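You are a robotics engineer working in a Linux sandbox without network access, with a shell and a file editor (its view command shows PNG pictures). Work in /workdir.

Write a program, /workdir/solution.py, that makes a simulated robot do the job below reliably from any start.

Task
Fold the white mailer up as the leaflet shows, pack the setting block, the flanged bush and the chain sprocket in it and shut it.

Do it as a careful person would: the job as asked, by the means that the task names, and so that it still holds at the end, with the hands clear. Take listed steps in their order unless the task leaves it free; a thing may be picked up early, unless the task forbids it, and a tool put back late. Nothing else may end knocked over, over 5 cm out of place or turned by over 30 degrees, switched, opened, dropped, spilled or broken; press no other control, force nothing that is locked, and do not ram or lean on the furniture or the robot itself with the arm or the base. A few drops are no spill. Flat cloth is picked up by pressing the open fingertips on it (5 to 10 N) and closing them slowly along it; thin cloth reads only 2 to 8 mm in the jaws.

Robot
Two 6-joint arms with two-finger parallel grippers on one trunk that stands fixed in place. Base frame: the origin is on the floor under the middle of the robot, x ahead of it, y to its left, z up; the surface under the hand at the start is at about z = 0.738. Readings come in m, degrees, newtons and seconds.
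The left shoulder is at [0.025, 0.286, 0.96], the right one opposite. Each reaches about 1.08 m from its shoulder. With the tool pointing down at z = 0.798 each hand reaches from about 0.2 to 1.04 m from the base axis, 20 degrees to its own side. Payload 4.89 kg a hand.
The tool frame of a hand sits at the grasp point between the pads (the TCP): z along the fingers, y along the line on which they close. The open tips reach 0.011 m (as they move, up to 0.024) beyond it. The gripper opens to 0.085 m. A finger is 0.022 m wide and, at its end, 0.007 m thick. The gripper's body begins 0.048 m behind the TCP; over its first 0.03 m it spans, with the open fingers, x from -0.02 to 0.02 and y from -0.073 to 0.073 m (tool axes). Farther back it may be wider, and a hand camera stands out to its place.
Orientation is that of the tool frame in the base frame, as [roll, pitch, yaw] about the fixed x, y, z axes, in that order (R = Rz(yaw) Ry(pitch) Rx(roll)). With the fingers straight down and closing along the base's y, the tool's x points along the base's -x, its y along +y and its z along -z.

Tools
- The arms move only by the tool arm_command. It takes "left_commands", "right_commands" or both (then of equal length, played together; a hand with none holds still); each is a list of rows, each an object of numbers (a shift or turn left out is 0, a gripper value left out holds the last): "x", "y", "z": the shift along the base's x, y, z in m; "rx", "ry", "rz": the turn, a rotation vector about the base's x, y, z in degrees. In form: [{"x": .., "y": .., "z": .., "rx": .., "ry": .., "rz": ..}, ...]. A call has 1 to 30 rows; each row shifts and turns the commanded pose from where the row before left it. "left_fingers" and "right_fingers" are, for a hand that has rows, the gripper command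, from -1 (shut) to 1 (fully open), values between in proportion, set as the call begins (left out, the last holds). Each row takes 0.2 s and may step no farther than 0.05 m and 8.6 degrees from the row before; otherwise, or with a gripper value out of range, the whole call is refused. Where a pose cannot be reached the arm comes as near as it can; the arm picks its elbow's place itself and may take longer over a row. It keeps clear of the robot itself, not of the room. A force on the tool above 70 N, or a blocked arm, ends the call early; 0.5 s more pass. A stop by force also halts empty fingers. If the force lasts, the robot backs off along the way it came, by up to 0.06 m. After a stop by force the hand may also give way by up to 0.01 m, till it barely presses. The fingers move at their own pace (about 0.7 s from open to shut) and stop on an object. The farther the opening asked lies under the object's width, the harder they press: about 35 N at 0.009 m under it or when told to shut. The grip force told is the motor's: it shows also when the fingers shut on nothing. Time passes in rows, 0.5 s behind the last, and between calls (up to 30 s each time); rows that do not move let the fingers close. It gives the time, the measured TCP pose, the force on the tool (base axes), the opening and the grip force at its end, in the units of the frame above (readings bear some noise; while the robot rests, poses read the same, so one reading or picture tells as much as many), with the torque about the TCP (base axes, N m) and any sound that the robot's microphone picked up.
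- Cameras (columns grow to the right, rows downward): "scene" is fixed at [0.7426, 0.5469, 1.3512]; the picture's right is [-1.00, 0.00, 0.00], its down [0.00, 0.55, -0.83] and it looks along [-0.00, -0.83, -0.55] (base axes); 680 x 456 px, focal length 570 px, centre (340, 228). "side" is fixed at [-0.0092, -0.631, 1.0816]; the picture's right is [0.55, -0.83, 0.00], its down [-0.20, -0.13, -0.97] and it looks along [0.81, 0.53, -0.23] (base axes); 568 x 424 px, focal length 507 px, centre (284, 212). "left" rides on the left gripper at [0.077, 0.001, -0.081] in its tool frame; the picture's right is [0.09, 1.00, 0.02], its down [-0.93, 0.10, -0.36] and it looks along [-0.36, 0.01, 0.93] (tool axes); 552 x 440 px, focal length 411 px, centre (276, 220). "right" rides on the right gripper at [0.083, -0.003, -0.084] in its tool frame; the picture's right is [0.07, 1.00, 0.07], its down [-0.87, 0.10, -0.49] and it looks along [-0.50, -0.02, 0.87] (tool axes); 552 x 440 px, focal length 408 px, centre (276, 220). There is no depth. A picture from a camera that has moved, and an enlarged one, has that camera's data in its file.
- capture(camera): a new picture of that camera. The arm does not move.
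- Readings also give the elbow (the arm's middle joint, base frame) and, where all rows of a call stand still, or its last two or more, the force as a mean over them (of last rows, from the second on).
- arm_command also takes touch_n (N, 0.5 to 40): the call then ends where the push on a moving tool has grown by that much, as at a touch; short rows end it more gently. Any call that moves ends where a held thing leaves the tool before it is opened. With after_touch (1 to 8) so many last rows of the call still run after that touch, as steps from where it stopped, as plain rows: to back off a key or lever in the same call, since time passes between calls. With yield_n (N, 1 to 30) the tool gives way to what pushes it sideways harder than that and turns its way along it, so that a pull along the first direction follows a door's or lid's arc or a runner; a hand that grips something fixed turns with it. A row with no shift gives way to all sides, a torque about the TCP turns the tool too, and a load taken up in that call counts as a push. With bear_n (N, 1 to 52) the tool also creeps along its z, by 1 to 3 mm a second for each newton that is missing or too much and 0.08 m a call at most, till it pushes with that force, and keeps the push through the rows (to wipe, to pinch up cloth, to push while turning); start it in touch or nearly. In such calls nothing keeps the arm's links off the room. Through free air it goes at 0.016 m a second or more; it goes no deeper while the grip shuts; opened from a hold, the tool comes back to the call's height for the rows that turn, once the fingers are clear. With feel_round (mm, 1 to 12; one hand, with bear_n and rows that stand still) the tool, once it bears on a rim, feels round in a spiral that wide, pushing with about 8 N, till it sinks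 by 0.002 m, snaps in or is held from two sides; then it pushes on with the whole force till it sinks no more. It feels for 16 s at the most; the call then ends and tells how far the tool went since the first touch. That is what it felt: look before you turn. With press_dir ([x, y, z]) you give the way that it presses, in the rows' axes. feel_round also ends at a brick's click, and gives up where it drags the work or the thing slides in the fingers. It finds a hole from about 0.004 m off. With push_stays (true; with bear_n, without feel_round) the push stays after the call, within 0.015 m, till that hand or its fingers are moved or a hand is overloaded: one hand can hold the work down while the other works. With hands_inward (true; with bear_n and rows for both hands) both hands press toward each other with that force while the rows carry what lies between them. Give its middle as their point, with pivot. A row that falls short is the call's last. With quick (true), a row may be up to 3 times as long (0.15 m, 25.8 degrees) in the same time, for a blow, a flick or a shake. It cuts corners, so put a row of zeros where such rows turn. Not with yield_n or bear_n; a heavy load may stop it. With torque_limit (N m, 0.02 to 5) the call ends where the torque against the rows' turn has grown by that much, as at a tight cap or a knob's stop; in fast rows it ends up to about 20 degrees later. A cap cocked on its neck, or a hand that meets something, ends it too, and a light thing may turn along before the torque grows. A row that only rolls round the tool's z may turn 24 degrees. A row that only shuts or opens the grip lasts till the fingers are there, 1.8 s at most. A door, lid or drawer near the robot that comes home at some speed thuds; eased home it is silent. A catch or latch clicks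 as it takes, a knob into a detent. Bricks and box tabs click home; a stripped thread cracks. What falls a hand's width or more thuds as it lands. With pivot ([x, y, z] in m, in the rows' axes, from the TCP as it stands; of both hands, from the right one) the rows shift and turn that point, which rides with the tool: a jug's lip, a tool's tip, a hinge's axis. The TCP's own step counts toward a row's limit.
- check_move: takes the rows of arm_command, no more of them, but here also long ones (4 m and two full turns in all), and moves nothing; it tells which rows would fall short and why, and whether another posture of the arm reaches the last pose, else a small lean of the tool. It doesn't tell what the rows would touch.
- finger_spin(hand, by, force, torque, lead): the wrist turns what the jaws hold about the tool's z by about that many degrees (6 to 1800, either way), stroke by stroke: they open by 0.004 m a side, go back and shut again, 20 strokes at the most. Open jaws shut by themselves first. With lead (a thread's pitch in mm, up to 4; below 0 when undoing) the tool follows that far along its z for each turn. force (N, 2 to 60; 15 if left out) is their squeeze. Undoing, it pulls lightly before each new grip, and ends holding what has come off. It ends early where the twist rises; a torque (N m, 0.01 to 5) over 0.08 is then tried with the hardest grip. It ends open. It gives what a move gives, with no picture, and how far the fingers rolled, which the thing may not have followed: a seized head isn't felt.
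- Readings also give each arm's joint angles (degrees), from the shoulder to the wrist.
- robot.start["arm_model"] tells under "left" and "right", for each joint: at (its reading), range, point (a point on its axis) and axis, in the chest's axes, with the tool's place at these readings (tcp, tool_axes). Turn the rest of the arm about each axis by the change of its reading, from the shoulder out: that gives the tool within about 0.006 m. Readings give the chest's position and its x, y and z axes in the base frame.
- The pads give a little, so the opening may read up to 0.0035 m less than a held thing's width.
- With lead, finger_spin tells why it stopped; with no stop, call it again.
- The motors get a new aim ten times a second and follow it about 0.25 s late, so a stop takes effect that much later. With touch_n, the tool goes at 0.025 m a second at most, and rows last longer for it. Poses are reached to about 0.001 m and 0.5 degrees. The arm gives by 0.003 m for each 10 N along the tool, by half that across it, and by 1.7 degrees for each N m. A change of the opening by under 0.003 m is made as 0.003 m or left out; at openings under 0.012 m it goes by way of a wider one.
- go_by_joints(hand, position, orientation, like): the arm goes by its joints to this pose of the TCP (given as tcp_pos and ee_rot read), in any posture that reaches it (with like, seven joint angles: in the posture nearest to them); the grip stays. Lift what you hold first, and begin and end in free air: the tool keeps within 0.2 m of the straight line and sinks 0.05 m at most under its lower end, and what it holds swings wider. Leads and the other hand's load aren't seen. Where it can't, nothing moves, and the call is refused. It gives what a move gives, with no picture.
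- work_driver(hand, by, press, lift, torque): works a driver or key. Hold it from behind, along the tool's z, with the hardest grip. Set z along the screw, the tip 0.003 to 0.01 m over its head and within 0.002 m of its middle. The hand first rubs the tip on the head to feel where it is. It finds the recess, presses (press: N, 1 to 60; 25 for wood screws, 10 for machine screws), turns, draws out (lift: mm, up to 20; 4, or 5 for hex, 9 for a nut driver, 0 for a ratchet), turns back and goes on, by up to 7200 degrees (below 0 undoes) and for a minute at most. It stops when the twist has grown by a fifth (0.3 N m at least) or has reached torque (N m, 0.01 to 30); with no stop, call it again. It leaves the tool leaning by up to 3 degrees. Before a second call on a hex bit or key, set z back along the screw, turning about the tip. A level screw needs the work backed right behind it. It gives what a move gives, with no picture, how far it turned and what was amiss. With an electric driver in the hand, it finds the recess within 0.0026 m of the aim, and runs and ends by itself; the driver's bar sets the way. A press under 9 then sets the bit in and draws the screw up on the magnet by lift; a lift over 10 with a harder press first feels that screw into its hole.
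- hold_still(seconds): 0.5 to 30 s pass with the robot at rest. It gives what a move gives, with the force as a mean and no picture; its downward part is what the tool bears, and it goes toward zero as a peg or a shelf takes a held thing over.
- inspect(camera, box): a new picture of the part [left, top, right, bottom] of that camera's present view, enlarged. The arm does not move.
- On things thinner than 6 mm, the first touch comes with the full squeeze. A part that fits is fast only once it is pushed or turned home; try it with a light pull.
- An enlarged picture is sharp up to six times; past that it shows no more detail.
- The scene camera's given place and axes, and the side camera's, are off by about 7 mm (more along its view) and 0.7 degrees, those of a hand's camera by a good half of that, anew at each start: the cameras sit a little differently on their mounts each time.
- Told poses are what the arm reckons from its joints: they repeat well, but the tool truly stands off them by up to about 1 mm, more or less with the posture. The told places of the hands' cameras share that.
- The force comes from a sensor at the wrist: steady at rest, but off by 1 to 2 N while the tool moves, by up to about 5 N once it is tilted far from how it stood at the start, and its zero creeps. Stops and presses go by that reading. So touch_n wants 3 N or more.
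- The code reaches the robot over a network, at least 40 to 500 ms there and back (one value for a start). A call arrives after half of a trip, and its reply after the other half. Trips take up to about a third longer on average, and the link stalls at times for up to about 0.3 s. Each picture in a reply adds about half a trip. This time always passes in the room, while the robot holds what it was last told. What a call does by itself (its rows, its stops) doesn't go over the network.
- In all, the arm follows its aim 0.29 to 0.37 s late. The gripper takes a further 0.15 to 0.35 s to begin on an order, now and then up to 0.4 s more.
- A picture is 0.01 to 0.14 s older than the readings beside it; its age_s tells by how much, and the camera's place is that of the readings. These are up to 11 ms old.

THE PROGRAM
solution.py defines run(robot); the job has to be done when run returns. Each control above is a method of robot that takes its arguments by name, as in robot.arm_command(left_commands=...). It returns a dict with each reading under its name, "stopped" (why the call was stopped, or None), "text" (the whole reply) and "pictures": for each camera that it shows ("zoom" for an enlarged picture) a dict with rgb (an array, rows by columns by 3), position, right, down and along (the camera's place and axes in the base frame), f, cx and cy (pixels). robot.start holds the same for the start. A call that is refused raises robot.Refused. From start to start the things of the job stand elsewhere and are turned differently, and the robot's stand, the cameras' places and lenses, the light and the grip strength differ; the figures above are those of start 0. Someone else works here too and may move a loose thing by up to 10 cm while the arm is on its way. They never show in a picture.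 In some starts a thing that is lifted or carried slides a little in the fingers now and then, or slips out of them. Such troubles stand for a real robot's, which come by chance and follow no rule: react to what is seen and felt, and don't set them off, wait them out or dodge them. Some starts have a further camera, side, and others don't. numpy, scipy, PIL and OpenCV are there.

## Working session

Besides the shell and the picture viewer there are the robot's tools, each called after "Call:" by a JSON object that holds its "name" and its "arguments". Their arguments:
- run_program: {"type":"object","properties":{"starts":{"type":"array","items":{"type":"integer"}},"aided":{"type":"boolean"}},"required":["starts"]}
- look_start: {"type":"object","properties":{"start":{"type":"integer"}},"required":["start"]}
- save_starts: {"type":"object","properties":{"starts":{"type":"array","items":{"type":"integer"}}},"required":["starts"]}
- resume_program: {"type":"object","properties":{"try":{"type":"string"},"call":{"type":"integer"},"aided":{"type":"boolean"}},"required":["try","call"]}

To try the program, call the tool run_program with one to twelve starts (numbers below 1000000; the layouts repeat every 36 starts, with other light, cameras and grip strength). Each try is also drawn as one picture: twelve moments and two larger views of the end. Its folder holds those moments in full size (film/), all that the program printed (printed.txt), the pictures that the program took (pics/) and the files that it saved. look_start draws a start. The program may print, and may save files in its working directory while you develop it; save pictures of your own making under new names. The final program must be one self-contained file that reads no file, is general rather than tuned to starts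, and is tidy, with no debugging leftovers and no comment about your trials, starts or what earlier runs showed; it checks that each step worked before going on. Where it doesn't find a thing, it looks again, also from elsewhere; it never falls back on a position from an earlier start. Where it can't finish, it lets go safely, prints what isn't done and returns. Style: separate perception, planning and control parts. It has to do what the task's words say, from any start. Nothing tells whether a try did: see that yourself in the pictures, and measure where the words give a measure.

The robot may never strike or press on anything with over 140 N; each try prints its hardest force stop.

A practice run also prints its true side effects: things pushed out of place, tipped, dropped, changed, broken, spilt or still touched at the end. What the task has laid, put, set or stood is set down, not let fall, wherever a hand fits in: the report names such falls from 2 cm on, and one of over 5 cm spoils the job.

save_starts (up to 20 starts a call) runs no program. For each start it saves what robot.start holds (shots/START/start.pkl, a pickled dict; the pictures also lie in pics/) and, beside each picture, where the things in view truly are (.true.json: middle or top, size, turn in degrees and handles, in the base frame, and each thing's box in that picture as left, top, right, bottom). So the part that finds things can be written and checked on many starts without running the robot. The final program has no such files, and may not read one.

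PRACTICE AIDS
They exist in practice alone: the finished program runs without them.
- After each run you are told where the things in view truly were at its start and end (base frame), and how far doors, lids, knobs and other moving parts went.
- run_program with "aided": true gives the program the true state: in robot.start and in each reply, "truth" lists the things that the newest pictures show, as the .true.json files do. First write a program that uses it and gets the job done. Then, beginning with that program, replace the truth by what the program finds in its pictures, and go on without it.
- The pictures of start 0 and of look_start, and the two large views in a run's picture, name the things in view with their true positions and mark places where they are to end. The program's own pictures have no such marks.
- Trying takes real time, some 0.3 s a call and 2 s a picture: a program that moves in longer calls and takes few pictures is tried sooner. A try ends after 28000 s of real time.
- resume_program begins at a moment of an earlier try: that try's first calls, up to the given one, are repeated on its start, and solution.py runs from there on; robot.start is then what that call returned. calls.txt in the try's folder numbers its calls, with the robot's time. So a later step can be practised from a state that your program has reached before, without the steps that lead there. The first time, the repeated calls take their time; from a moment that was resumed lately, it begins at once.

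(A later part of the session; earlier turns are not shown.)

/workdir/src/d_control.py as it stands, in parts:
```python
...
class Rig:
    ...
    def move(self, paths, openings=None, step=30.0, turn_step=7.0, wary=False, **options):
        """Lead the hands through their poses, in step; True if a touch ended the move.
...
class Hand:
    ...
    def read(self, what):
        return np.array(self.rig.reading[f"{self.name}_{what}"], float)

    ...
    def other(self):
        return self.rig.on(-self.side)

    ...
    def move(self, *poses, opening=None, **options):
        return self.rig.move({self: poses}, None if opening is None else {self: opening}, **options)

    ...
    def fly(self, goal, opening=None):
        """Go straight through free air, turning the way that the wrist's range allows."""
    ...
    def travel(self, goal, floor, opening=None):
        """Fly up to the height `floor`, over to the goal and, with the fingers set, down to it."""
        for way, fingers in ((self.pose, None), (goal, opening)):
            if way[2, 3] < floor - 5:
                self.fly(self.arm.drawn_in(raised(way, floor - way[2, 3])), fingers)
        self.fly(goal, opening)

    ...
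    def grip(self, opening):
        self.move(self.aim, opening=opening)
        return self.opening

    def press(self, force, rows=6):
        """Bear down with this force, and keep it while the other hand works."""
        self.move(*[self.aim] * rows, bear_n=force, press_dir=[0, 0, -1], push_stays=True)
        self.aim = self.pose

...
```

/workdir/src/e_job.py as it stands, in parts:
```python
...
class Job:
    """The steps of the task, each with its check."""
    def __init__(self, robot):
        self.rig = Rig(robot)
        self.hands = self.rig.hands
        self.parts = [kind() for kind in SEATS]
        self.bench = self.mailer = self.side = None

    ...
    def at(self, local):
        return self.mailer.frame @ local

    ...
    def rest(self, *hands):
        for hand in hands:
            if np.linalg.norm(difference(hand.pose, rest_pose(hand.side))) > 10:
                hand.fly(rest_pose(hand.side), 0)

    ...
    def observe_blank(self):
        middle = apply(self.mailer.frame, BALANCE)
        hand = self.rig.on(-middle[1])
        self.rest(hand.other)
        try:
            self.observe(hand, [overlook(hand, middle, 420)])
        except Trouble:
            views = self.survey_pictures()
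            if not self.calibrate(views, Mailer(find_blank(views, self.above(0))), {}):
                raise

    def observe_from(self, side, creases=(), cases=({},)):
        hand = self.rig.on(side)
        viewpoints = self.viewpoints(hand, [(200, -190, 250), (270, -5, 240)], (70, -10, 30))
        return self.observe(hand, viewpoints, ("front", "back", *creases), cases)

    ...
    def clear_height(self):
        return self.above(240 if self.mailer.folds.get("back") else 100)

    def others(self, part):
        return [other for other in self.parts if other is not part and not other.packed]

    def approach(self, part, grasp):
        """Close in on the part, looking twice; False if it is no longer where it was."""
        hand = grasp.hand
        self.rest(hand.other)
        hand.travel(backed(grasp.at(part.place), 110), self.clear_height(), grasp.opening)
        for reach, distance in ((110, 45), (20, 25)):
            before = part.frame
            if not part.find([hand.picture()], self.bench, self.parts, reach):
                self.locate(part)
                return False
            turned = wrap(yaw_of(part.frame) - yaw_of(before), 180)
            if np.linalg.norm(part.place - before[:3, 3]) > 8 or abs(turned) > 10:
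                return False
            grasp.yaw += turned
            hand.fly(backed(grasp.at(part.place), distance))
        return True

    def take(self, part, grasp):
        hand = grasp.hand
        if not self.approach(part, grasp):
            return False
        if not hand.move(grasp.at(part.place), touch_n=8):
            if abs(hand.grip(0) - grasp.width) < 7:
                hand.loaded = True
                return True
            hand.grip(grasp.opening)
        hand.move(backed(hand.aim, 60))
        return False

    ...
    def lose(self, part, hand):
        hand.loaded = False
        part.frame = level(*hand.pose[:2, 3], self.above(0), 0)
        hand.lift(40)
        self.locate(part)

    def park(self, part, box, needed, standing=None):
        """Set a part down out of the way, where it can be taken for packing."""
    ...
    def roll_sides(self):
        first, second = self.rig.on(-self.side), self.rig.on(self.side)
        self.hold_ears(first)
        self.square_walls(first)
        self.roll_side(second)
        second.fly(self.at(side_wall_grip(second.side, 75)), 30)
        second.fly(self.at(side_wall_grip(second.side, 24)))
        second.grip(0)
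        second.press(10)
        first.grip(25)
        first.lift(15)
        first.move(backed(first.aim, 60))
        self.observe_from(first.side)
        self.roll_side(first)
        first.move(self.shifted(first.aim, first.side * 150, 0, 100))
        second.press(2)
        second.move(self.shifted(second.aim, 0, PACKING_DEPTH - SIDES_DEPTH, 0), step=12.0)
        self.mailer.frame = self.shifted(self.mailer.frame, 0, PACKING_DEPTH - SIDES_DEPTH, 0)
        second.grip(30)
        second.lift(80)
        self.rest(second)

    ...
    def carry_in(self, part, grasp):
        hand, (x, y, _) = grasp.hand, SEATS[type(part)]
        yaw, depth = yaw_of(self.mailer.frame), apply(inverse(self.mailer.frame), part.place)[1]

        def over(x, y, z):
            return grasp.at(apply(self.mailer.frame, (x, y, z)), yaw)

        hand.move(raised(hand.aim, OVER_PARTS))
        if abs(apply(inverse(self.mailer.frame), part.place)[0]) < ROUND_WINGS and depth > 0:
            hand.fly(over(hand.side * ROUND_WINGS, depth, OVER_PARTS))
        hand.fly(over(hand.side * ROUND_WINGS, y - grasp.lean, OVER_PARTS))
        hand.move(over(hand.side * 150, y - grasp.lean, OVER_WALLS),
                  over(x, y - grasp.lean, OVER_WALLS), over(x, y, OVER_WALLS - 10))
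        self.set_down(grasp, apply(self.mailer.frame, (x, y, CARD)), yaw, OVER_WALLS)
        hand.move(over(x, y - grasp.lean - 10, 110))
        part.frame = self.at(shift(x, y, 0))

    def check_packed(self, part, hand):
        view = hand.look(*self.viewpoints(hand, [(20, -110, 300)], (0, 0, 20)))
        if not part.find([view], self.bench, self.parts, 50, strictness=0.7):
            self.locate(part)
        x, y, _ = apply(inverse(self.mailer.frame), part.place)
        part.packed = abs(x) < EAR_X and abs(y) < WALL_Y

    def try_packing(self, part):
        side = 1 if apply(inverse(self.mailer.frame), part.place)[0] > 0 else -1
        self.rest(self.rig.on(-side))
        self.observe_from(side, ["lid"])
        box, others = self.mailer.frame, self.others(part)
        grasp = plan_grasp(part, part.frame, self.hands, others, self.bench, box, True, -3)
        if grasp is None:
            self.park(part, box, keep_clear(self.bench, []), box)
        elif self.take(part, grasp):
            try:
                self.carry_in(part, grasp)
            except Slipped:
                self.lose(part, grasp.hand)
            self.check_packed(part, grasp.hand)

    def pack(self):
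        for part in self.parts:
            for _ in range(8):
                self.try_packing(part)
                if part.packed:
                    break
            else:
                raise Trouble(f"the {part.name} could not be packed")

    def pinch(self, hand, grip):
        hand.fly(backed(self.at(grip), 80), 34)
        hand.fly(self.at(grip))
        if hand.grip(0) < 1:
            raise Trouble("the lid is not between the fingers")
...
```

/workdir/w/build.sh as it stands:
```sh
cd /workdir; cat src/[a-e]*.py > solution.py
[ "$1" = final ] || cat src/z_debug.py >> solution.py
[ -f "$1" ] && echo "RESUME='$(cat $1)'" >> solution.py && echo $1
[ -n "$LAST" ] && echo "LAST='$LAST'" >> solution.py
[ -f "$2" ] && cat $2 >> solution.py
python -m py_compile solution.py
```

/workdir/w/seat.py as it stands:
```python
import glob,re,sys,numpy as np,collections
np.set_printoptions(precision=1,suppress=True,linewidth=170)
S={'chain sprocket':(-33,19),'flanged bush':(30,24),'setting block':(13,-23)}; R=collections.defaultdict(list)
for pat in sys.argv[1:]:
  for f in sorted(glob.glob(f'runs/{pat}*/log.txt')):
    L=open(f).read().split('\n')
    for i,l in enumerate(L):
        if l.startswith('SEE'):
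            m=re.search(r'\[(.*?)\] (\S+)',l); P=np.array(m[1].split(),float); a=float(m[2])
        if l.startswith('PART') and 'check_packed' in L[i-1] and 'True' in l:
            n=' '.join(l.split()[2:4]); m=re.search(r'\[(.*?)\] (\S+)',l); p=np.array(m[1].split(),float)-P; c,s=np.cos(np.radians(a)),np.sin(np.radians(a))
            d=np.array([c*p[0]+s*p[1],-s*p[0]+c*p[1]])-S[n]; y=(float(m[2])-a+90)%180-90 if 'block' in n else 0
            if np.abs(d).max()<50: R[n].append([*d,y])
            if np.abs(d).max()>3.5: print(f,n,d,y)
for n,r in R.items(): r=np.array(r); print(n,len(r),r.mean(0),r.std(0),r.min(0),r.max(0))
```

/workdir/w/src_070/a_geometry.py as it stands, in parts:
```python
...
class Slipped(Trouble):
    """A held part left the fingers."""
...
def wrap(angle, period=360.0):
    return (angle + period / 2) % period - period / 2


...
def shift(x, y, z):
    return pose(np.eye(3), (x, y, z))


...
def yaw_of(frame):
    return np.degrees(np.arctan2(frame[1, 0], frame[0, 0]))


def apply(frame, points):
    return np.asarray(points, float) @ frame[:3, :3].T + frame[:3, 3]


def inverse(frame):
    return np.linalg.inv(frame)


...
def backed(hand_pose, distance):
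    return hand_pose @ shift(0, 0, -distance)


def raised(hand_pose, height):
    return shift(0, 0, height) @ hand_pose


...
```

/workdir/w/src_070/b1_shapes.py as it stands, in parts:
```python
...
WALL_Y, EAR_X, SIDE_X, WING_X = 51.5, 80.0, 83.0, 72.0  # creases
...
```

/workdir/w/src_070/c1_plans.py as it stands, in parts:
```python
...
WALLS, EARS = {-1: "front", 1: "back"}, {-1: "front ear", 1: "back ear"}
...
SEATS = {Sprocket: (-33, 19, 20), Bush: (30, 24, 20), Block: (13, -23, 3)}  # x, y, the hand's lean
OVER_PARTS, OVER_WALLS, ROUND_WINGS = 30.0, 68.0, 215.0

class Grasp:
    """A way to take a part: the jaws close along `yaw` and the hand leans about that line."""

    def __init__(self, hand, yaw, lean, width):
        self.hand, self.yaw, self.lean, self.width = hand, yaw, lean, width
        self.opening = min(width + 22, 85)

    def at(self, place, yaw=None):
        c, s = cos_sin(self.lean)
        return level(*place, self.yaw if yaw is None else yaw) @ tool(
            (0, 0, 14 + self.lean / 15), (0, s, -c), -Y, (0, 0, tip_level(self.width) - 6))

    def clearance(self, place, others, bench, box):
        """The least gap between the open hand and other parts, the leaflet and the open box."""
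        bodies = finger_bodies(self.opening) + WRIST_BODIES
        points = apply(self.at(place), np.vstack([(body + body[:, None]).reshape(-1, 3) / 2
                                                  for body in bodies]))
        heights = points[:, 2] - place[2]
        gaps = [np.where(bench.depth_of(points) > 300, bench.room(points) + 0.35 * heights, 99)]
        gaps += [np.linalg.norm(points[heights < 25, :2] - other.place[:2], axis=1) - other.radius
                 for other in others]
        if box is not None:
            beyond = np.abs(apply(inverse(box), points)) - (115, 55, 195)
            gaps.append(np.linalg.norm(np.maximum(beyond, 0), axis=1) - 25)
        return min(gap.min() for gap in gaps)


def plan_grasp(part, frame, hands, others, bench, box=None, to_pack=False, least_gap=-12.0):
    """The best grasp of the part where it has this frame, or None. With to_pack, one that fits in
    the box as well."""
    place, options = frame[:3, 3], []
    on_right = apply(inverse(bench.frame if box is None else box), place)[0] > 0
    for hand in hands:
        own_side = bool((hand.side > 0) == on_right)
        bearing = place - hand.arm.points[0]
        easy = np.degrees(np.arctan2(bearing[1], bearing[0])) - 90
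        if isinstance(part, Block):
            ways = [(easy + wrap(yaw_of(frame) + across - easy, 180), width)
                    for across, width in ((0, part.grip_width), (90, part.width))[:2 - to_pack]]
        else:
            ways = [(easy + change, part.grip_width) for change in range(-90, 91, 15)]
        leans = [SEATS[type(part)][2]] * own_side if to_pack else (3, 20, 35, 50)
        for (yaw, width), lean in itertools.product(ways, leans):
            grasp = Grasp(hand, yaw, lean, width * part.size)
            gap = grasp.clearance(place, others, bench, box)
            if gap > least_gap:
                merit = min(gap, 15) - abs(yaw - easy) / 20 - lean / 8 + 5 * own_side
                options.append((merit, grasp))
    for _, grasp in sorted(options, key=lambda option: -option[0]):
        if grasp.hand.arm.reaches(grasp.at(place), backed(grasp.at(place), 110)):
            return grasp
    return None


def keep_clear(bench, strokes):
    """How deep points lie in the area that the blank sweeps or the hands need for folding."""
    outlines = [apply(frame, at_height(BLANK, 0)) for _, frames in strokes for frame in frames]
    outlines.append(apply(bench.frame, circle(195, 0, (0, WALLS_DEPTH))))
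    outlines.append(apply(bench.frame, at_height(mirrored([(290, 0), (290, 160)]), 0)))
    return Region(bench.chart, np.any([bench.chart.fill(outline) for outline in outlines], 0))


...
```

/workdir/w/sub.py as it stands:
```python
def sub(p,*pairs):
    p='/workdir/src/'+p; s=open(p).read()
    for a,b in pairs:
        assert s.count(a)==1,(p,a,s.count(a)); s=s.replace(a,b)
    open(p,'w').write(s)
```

```bash
cd /workdir; cat > w/e1.py <<'E'
exec(open('w/sub.py').read())
sub('c1_plans.py',
('''

class Grasp:
''','''

def in_box(box, place):
    x, y, _ = apply(inverse(box), place)
    return abs(x) < EAR_X and abs(y) < WALL_Y


def on_seat(box, part):
    """Whether the part leaves room for the others, and for the lid's wings and flap."""
    off = inverse(box @ shift(*SEATS[type(part)][:2], 0)) @ part.frame
    square = abs(wrap(yaw_of(off), 180)) < 6 or not isinstance(part, Block)
    return square and abs(off[0, 3]) < 9 and -3.5 < off[1, 3] < 11


class Grasp:
'''),
('''    def __init__(self, hand, yaw, lean, width):''','''    def __init__(self, hand, yaw, lean, width, play):'''),
("min(width + 22, 85)","min(width + play, 85)"),
('''        if box is not None:
            beyond''','''        if box is not None and in_box(box, place):
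            inside = apply(inverse(box), points)[:, :2]
            gaps += [(68, 48) - np.abs(inside[heights < 40]), WALL_Y - inside[heights < 195, 1]]
        elif box is not None:
            beyond'''),
("Grasp(hand, yaw, lean, width * part.size)","Grasp(hand, yaw, lean, width * part.size, 14 if part.packed else 22)"),
("leans = [SEATS[type(part)][2]] * own_side if to_pack else (3, 20, 35, 50)","leans = [SEATS[type(part)][2]] * own_side if to_pack else (3, 20, 35, 50)"))
sub('e_job.py',
("if other is not part and not other.packed]","if other is not part]"),
('''        hand = grasp.hand
        self.rest(hand.other)
        hand.travel(backed(grasp.at(part.place), 110), self.clear_height(), grasp.opening)
        for reach''','''        hand = grasp.hand
        for reach'''),
('''        if not self.approach(part, grasp):
''','''        self.rest(hand.other)
        hand.travel(backed(grasp.at(part.place), 110), self.clear_height(), grasp.opening)
        if not (part.packed or self.approach(part, grasp)):
'''),
('''        second.grip(0)
        second.press(10)
        first.grip(25)
''','''        first.grip(25)
        second.grip(0)
        second.press(10)
'''),
("        self.observe_from(first.side)\n","        self.observe_from(first.side, [(ear, first.side) for ear in EARS.values()])\n"),
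('''        if abs(apply(inverse(self.mailer.frame), part.place)[0]) < ROUND_WINGS and depth > 0:
            hand.fly(over(hand.side * ROUND_WINGS, depth, OVER_PARTS))
        hand.fly(over(hand.side * ROUND_WINGS, y - grasp.lean, OVER_PARTS))
        hand.move(over(hand.side * 150, y - grasp.lean, OVER_WALLS),
                  over(x, y - grasp.lean, OVER_WALLS), over(x, y, OVER_WALLS - 10))
''','''        if part.packed:
            hand.move(over(x, y, OVER_PARTS), step=8.0)
        else:
            if abs(across) < ROUND_WINGS and depth > 0:
                hand.fly(over(hand.side * ROUND_WINGS, depth, OVER_PARTS))
            hand.fly(over(hand.side * ROUND_WINGS, y - grasp.lean, OVER_PARTS))
            hand.move(over(hand.side * 150, y - grasp.lean, OVER_WALLS),
                      over(x, y - grasp.lean, OVER_WALLS), over(x, y, OVER_WALLS - 10))
'''),
('''        hand, (x, y, _) = grasp.hand, SEATS[type(part)]
        yaw, depth = yaw_of(self.mailer.frame), apply(inverse(self.mailer.frame), part.place)[1]
''','''        hand, (x, y, _), yaw = grasp.hand, SEATS[type(part)], yaw_of(self.mailer.frame)
        across, depth, _ = apply(inverse(self.mailer.frame), part.place)
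'''),
('''        x, y, _ = apply(inverse(self.mailer.frame), part.place)
        part.packed = abs(x) < EAR_X and abs(y) < WALL_Y

    def try_packing(self, part):
''','''
    def try_packing(self, part):
        """Bring the part to its seat, from the bench or from within the box; True once done."""
'''),
('''        if grasp is None:
            self.park(part, box, keep_clear(self.bench, []), box)
        elif self.take(part, grasp):
            try:
                self.carry_in(part, grasp)
            except Slipped:
                self.lose(part, grasp.hand)
            self.check_packed(part, grasp.hand)

    def pack(self):
        for part in self.parts:
            for _ in range(8):
                self.try_packing(part)
                if part.packed:
                    break
            else:
                raise''','''        if grasp is None and part.packed:
            return True
        if grasp is None:
            self.park(part, box, keep_clear(self.bench, []), box)
        elif self.take(part, grasp):
            try:
                self.carry_in(part, grasp)
                self.look_into_box(part, grasp.hand)
            except Slipped:
                self.lose(part, grasp.hand)
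        elif part.packed:
            self.look_into_box(part, grasp.hand)
        part.packed = in_box(box, part.place)
        return on_seat(box, part)

    def pack(self):
        for part in self.parts:
            if not (any(self.try_packing(part) for _ in range(8)) or part.packed):
                raise'''),
("def check_packed","def look_into_box"))
E
python w/e1.py; sed -i 's/check_packed/(\x27check_packed\x27 in L[i-1] or \x27look_into\x27 in L[i-1]) and \x27/; s/\x27(\x27check/(\x27check/; s/ and \x27\x27 in L\[i-1\]//' w/seat.py; grep -n "look_into" w/seat.py
cat > w/x.py <<'E'
_ci=Job.carry_in; DROP={'chain sprocket':(15,-1),'flanged bush':(22,4),'setting block':(-12,-27)}
def carry_in(self,part,grasp):
    if part.name not in DROP: return _ci(self,part,grasp)
    x,y=DROP.pop(part.name); hand=grasp.hand
    over=lambda *p: grasp.at(apply(self.mailer.frame,p),yaw_of(self.mailer.frame))
    hand.move(raised(hand.aim,30)); hand.fly(over(hand.side*215,y,30)); hand.move(over(hand.side*150,y,68),over(x,y,68))
    hand.loaded=False; hand.grip(hand.opening+6); hand.grip(0); raise Slipped('test')
Job.carry_in=carry_in
E
ls runs/072_start446/state_pack* runs/072_start448/state_pack*; sh w/build.sh runs/072_start446/state_pack_*.txt w/x.py
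```

```text
10:        if l.startswith('PART') and ('check_packed' in L[i-1] or 'look_into' in L[i-1]) and 'True' in l:
runs/072_start446/state_pack_338.txt
runs/072_start448/state_pack_385.txt
runs/072_start446/state_pack_338.txt
```

Call:
{"name": "resume_program", "arguments": {"try": "072_start446", "call": 338, "aided": true}}

```text
start 446: the program ran to its end; ended at 1202 s after 213 calls; force stops 0; side effects: spares bush was dropped, not set down; setting block was let fall 4 cm into its place; flanged bush was let fall 5 cm into its place; picture: runs/073_start446/film.png
truly, at the start (base frame, m): white mailer middle [0.803, -0.184, 0.742], turned 14.0 degrees; setting block middle [0.92, 0.071, 0.751], turned -37.0 degrees; white mailer inside top [0.802, -0.18, 0.744], turned 14.0 degrees; flanged bush middle [0.847, -0.301, 0.751], turned -150.0 degrees; chain sprocket middle [0.862, 0.209, 0.751], turned -18.0 degrees; white mailer left inner wall middle [0.645, -0.223, 0.742], turned to 0.0 degrees (shut 90.0, open 0.0); white mailer left wall top middle [0.671, -0.217, 0.742], turned to -0.0 degrees (shut 90.0, open 0.0); white mailer left front ear middle [0.722, -0.281, 0.742], turned to -0.0 degrees (shut 90.0, open 0.0); white mailer left outer wall middle [0.699, -0.21, 0.742], turned to -0.0 degrees (shut 90.0, open 0.0); white mailer left back ear middle [0.686, -0.136, 0.742], turned to 0.0 degrees (shut 90.0, open 0.0); white mailer left lid wing middle [0.68, -0.058, 0.742], turned to 0.0 degrees (shut 90.0, open 0.0); white mailer tuck flap middle [0.75, 0.031, 0.742], turned to -0.0 degrees (shut 90.0, open 0.0); white mailer front wall middle [0.822, -0.257, 0.742], turned to 0.0 degrees (shut 90.0, open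 0.0); white mailer lid middle [0.767, -0.038, 0.742], turned to -0.0 degrees (shut 90.0, open 0.0); white mailer back wall middle [0.785, -0.11, 0.742], turned to -0.0 degrees (shut 90.0, open 0.0)
truly, at the end (base frame, m): white mailer middle [0.667, 0.007, 0.742], turned -86.0 degrees; setting block middle [0.644, -0.008, 0.754], turned -87.0 degrees; white mailer inside top [0.671, 0.007, 0.744], turned -86.0 degrees; flanged bush middle [0.694, -0.021, 0.754], turned 159.0 degrees; chain sprocket middle [0.684, 0.041, 0.754], turned 14.0 degrees
truly, parts that move: white mailer left inner wall turns from 90 (shut) to 0 (open) degrees: 0 at the start, 0 to 109.6 on the way, 86.3 at the end; white mailer left wall top turns from 90 (shut) to 0 (open) degrees: -0 at the start, -0 to 96.2 on the way, 92.8 at the end; white mailer left front ear turns from 90 (shut) to 0 (open) degrees: -0 at the start, -2.8 to 165.9 on the way, 89.4 at the end; white mailer left outer wall turns from 90 (shut) to 0 (open) degrees: -0 at the start, -1.9 to 90.4 on the way, 89.4 at the end; white mailer left back ear turns from 90 (shut) to 0 (open) degrees: 0 at the start, -4.7 to 165 on the way, 89.4 at the end; white mailer left lid wing turns from 90 (shut) to 0 (open) degrees: 0 at the start, -3.7 to 154 on the way, 92.3 at the end; white mailer tuck flap turns from 90 (shut) to 0 (open) degrees: -0 at the start, -0 to 97.2 on the way, 87.9 at the end; white mailer front wall turns from 90 (shut) to 0 (open) degrees: 0 at the start, 0 to 137.3 on the way, 89.3 at the end
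The mailer is folded, packed and shut.
```

```bash
cd /workdir; grep -E "PART|take|set_down|!!|STEP" runs/073_start446/log.txt | cut -c1-150 | head -90
```

```text
STEP pack call 338
   344 736.6 take l [-157.7  -17.4  238.5] e[-0.4 -0.2 -0.5] F[-0.3 -0.5  0.2] w0.0
   345 740.0 take l [-200.7  172.4  239.6] e[0.6 0.  0.6] F[ 0.4 -0.3 -0.9] w54.7
   346 741.8 take l [-200.6  172.2  112. ] e[ 0.7 -0.2 -0. ] F[0.2 0.5 0.1] w54.7
PART #2 chain sprocket True [861.  210.  740.4] 0 1.08 err [-1.  1.]
PART #3 chain sprocket True [860.5 210.  740.4] 0 1.08 err [-1.5  1. ]
   351 746.8 take touch_n l [-189.9  207.1    8.7] e[ 0.3  0.6 -0.3] F[-0.4  0.  -0.6] w54.7
   352 749.0 take l [-189.9  207.     8.6] e[ 0.3  0.5 -0.4] F[-0.4 -0.4  0.2] w31.2
PART #4 chain sprocket True [669.4  -8.3 740.4] 0 1.08 err [1.4 0.7]
   367 774.9 take r [164.1 -12.2 239.7] e[0.2 0.4 0.7] F[-0.4  0.5  0.5] w0.0
   368 779.9 take r [  6.6 -31.3 239.3] e[-0.3  0.3  0.3] F[-0.1 -0.9  0.9] w46.4
   369 781.7 take r [  7.9 -31.9 112.2] e[ 1.  -0.3  0.2] F[ 0.4 -0.6  1.6] w46.4
   370 786.9 take touch_n r [16.8  4.2  8.6] e[ 0.6 -0.4 -0.5] F[-0.1 -0.9  1.2] w46.4
   371 789.2 take r [16.3  4.5 10.7] e[ 0.1 -0.1  1.7] F[ 0.4 -2.2  5.6] w30.8
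   374 793.3 set_down r [-32.9  20.9  36.1] e[ 0.1 -0.3  0.1] F[ 0.2 -0.6 -0.3] w30.8
   375 794.3 set_down r [-32.9  21.2  35.4] e[ 0.1 -0.  -0.5] F[-0.1 -0.4 -0.3] w30.8
   376 797.0 set_down touch_n r [-32.8  21.5  12.6] e[0.2 0.2 3.6] F[ 0.4 -1.  -0.4] w30.8 !! stopped in row 9 (right hand): the force on the tool cha
   377 798.4 set_down r [-32.7  21.6  12.9] e[0.  0.1 0.3] F[ 0.2 -0.7  1. ] w37.6
   378 799.7 set_down r [-33.1  20.7  80. ] e[-0.1 -0.5  0.2] F[-0.2 -0.6  0.7] w37.6
PART #7 chain sprocket True [684.7  42.9 740.4] 0 1.08 err [0.7 1.9]
   386 810.5 take r [163.8 -13.9 238.4] e[-0.1 -0.3 -0.6] F[-0.8  0.2  0.5] w0.0
   387 814.3 take r [365.   80.5 239.5] e[0.4 0.2 0.4] F[-0.4 -0.6  1.3] w47.5
   388 816.1 take r [364.2  79.7 111.9] e[-0.4 -0.6 -0.6] F[-0.  -0.9  1.1] w47.5
PART #10 flanged bush True [ 802.8 -350.3  740.4] 0 0.96 err [ 0.8 -0.3]
PART #11 flanged bush True [ 802.8 -349.8  740.4] 0 0.96 err [0.8 0.2]
   393 821.1 take touch_n r [363.3 117.8  10. ] e[-0.3 -0.4  0.4] F[-0.2 -0.6  1.7] w47.5
   394 822.7 take r [363.5 117.8   9.9] e[-0.1 -0.4  0.3] F[-0.  -0.6  1.8] w27.4
PART #12 flanged bush True [672.8 -11.9 740.4] 0 0.96 err [1.8 1.1]
   409 845.3 take r [163.1 -13.5 238.5] e[ 0.1  0.1 -0.5] F[-0.4  0.8  0.6] w0.0
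   410 848.3 take r [ 45.8 -19.2 239.5] e[-0.   0.2  0.5] F[-0.1 -0.6  1.3] w41.0
   411 850.1 take r [ 45.1 -19.4 112. ] e[-0.7  0.1 -0.4] F[-0.2  0.   1.2] w41.0
   412 855.3 take touch_n r [18.5  6.3  9.6] e[-0.7 -0.6  0.1] F[0.  0.  1.2] w41.0
   413 856.6 take r [18.8  6.5 12. ] e[-0.4 -0.4  2.6] F[ 0.6 -0.6  5.3] w27.4
   416 860.8 set_down r [29.6 25.5 36.2] e[-0.4 -0.6 -0.2] F[-0.  -0.7  0.3] w27.4
   417 861.8 set_down r [30.  26.4 36.5] e[-0.   0.3  0.1] F[ 0.1 -1.1  0.4] w27.4
   418 864.7 set_down touch_n r [29.9 26.4 11.8] e[-0.1  0.3  2.3] F[ 0.1 -0.6  1.9] w27.4 !! stopped in row 9 (right hand): the force on the tool cha
   419 866.0 set_down r [30.1 26.4 11.8] e[ 0.2  0.  -0. ] F[ 0.1 -0.5  1.2] w34.6
   420 867.5 set_down r [29.7 25.9 80.3] e[-0.3 -0.2  0.1] F[-0.2 -0.4  0.6] w34.6
PART #15 flanged bush True [694.  -20.3 740.4] 0 0.96 err [2.  0.7]
   429 882.2 take l [-157.   -19.1  238.9] e[ 0.1  0.4 -0.1] F[ 0.2 -0.7 -0.3] w0.0
   430 886.0 take l [-131.8  232.1  238.9] e[ 0.1  0.2 -0.1] F[ 0.   0.6 -0.3] w76.4
   431 887.6 take l [-115.6  273.5  114.2] e[ 0.2 -0.2  0.2] F[ 0.   0.3 -1. ] w76.4
PART #18 setting block True [939.2 138.4 740.4] 82 1.0 err [0.2 0.4]
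PART #19 setting block True [939.2 138.4 740.4] 82 1.0 err [0.2 0.4]
   436 893.3 take touch_n l [-114.   278.5    4.7] e[ 0.2 -0.3  0.2] F[ 0.2  0.2 -0.3] w76.4
   437 895.6 take l [-114.   278.5    4.9] e[ 0.3 -0.3  0.4] F[ 0.1 -1.4  3.1] w55.5
PART #20 setting block True [638.1  22.5 740.4] 88 1.0 err [ 2.1 -0.5]
   452 920.3 take l [-155.6  -18.5  238.8] e[ 0.2  0.2 -0.2] F[ 0.2 -0.6 -0.3] w0.0
   453 924.5 take l [-16.8 -32.8 239.1] e[-0.2 -0.2  0.1] F[-0.1  0.5 -0.2] w70.3
   454 926.3 take l [-17.  -32.5 113.8] e[-0.4  0.1  0.3] F[0.  0.6 0.2] w70.3
   455 931.5 take touch_n l [-15.3 -27.4   4.1] e[ 0.8 -0.6  0.1] F[-0.3  0.  -0.1] w70.3
   456 933.8 take l [-15.8 -27.3   4.1] e[ 0.2 -0.4  0.1] F[-0.  -0.3 -0.2] w55.5
   459 937.4 set_down l [ 13.  -22.9  30.6] e[ 0.  -0.5 -0.4] F[ 0.4  0.1 -3.6] w55.5
   460 938.3 set_down l [ 13.1 -22.8  30.7] e[ 0.1 -0.3 -0.3] F[ 0.4  0.2 -3.2] w55.5
   461 941.2 set_down touch_n l [ 13.3 -22.4   4.2] e[0.3 0.1 0.1] F[ 0.   0.  -2.9] w55.5 !! stopped in row 9 (left hand): the force on the tool chan
   462 942.6 set_down l [ 13.3 -22.4   4.3] e[0.  0.  0.1] F[ 0.1 -0.2 -1.1] w62.3
   463 944.3 set_down l [ 13.1 -22.4  75.4] e[0.1 0.1 0.6] F[ 0.1  0.4 -0.7] w62.3
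PART #23 setting block True [644.1  -6.9 740.4] 92 1.0 err [1.1 0.1]
STEP fold_lid_edges call 466
STEP shut call 523
```

```bash
cd /workdir; sh w/build.sh -; awk 'length>100' src/[a-e]*.py; cat > w/sum.sh <<'E'
for d in runs/$1_*; do echo "${d#runs/} | $(tail -1 $d/printed.txt | cut -c1-60) | minagr $(grep SEE $d/log.txt | awk '{print $6}' | sort -n | head -2 | tr '\n' ' ') walls $(grep -c 'raise_wall$' $d/log.txt) ears $(grep -c 'fold_ear$' $d/log.txt) clicks $(grep -c 'click_home bear' $d/log.txt) wings $(grep -c 'fold_wing$' $d/log.txt) press $(grep -c 'press_lid$' $d/log.txt) miss $(grep -c 'PART.*False' $d/log.txt) slip $(grep -c 'left the tool' $d/log.txt) stop $(grep -c 'passed its' $d/log.txt) calF $(grep -c 'CAL False' $d/log.txt)"; done
E
sh w/sum.sh 072
```

```text
072_start414 | The mailer is folded, packed and shut. | minagr 0.89 0.90  walls 2 ears 4 clicks 2 wings 2 press 1 miss 0 slip 0 stop 0 calF 0
072_start420 | The mailer is folded, packed and shut. | minagr 0.90 0.92  walls 2 ears 4 clicks 2 wings 2 press 1 miss 0 slip 0 stop 0 calF 0
072_start436 | The mailer is folded, packed and shut. | minagr 0.88 0.89  walls 2 ears 4 clicks 2 wings 2 press 1 miss 1 slip 0 stop 0 calF 0
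072_start437 | The mailer is folded, packed and shut. | minagr 0.83 0.86  walls 2 ears 4 clicks 2 wings 2 press 1 miss 1 slip 0 stop 0 calF 0
072_start439 | The mailer is folded, packed and shut. | minagr 0.90 0.90  walls 2 ears 4 clicks 2 wings 2 press 1 miss 0 slip 1 stop 0 calF 0
072_start440 | The mailer is folded, packed and shut. | minagr 0.73 0.75  walls 2 ears 4 clicks 2 wings 2 press 1 miss 0 slip 0 stop 0 calF 0
072_start442 | The mailer is folded, packed and shut. | minagr 0.90 0.92  walls 2 ears 4 clicks 2 wings 2 press 1 miss 0 slip 0 stop 0 calF 0
072_start443 | The mailer is folded, packed and shut. | minagr 0.87 0.89  walls 2 ears 4 clicks 2 wings 2 press 1 miss 0 slip 0 stop 0 calF 0
072_start445 | Stopped: the mailer is not seen as it should be. Not done: s | minagr 0.87 0.89  walls 2 ears 4 clicks 2 wings 2 press 0 miss 0 slip 0 stop 0 calF 0
072_start446 | The mailer is folded, packed and shut. | minagr 0.91 0.93  walls 2 ears 4 clicks 2 wings 2 press 1 miss 0 slip 0 stop 0 calF 0
072_start448 | The mailer is folded, packed and shut. | minagr 0.87 0.88  walls 2 ears 4 clicks 2 wings 2 press 1 miss 2 slip 0 stop 0 calF 0
072_start449 | The mailer is folded, packed and shut. | minagr 0.82 0.88  walls 2 ears 4 clicks 2 wings 2 press 1 miss 0 slip 0 stop 0 calF 0
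```

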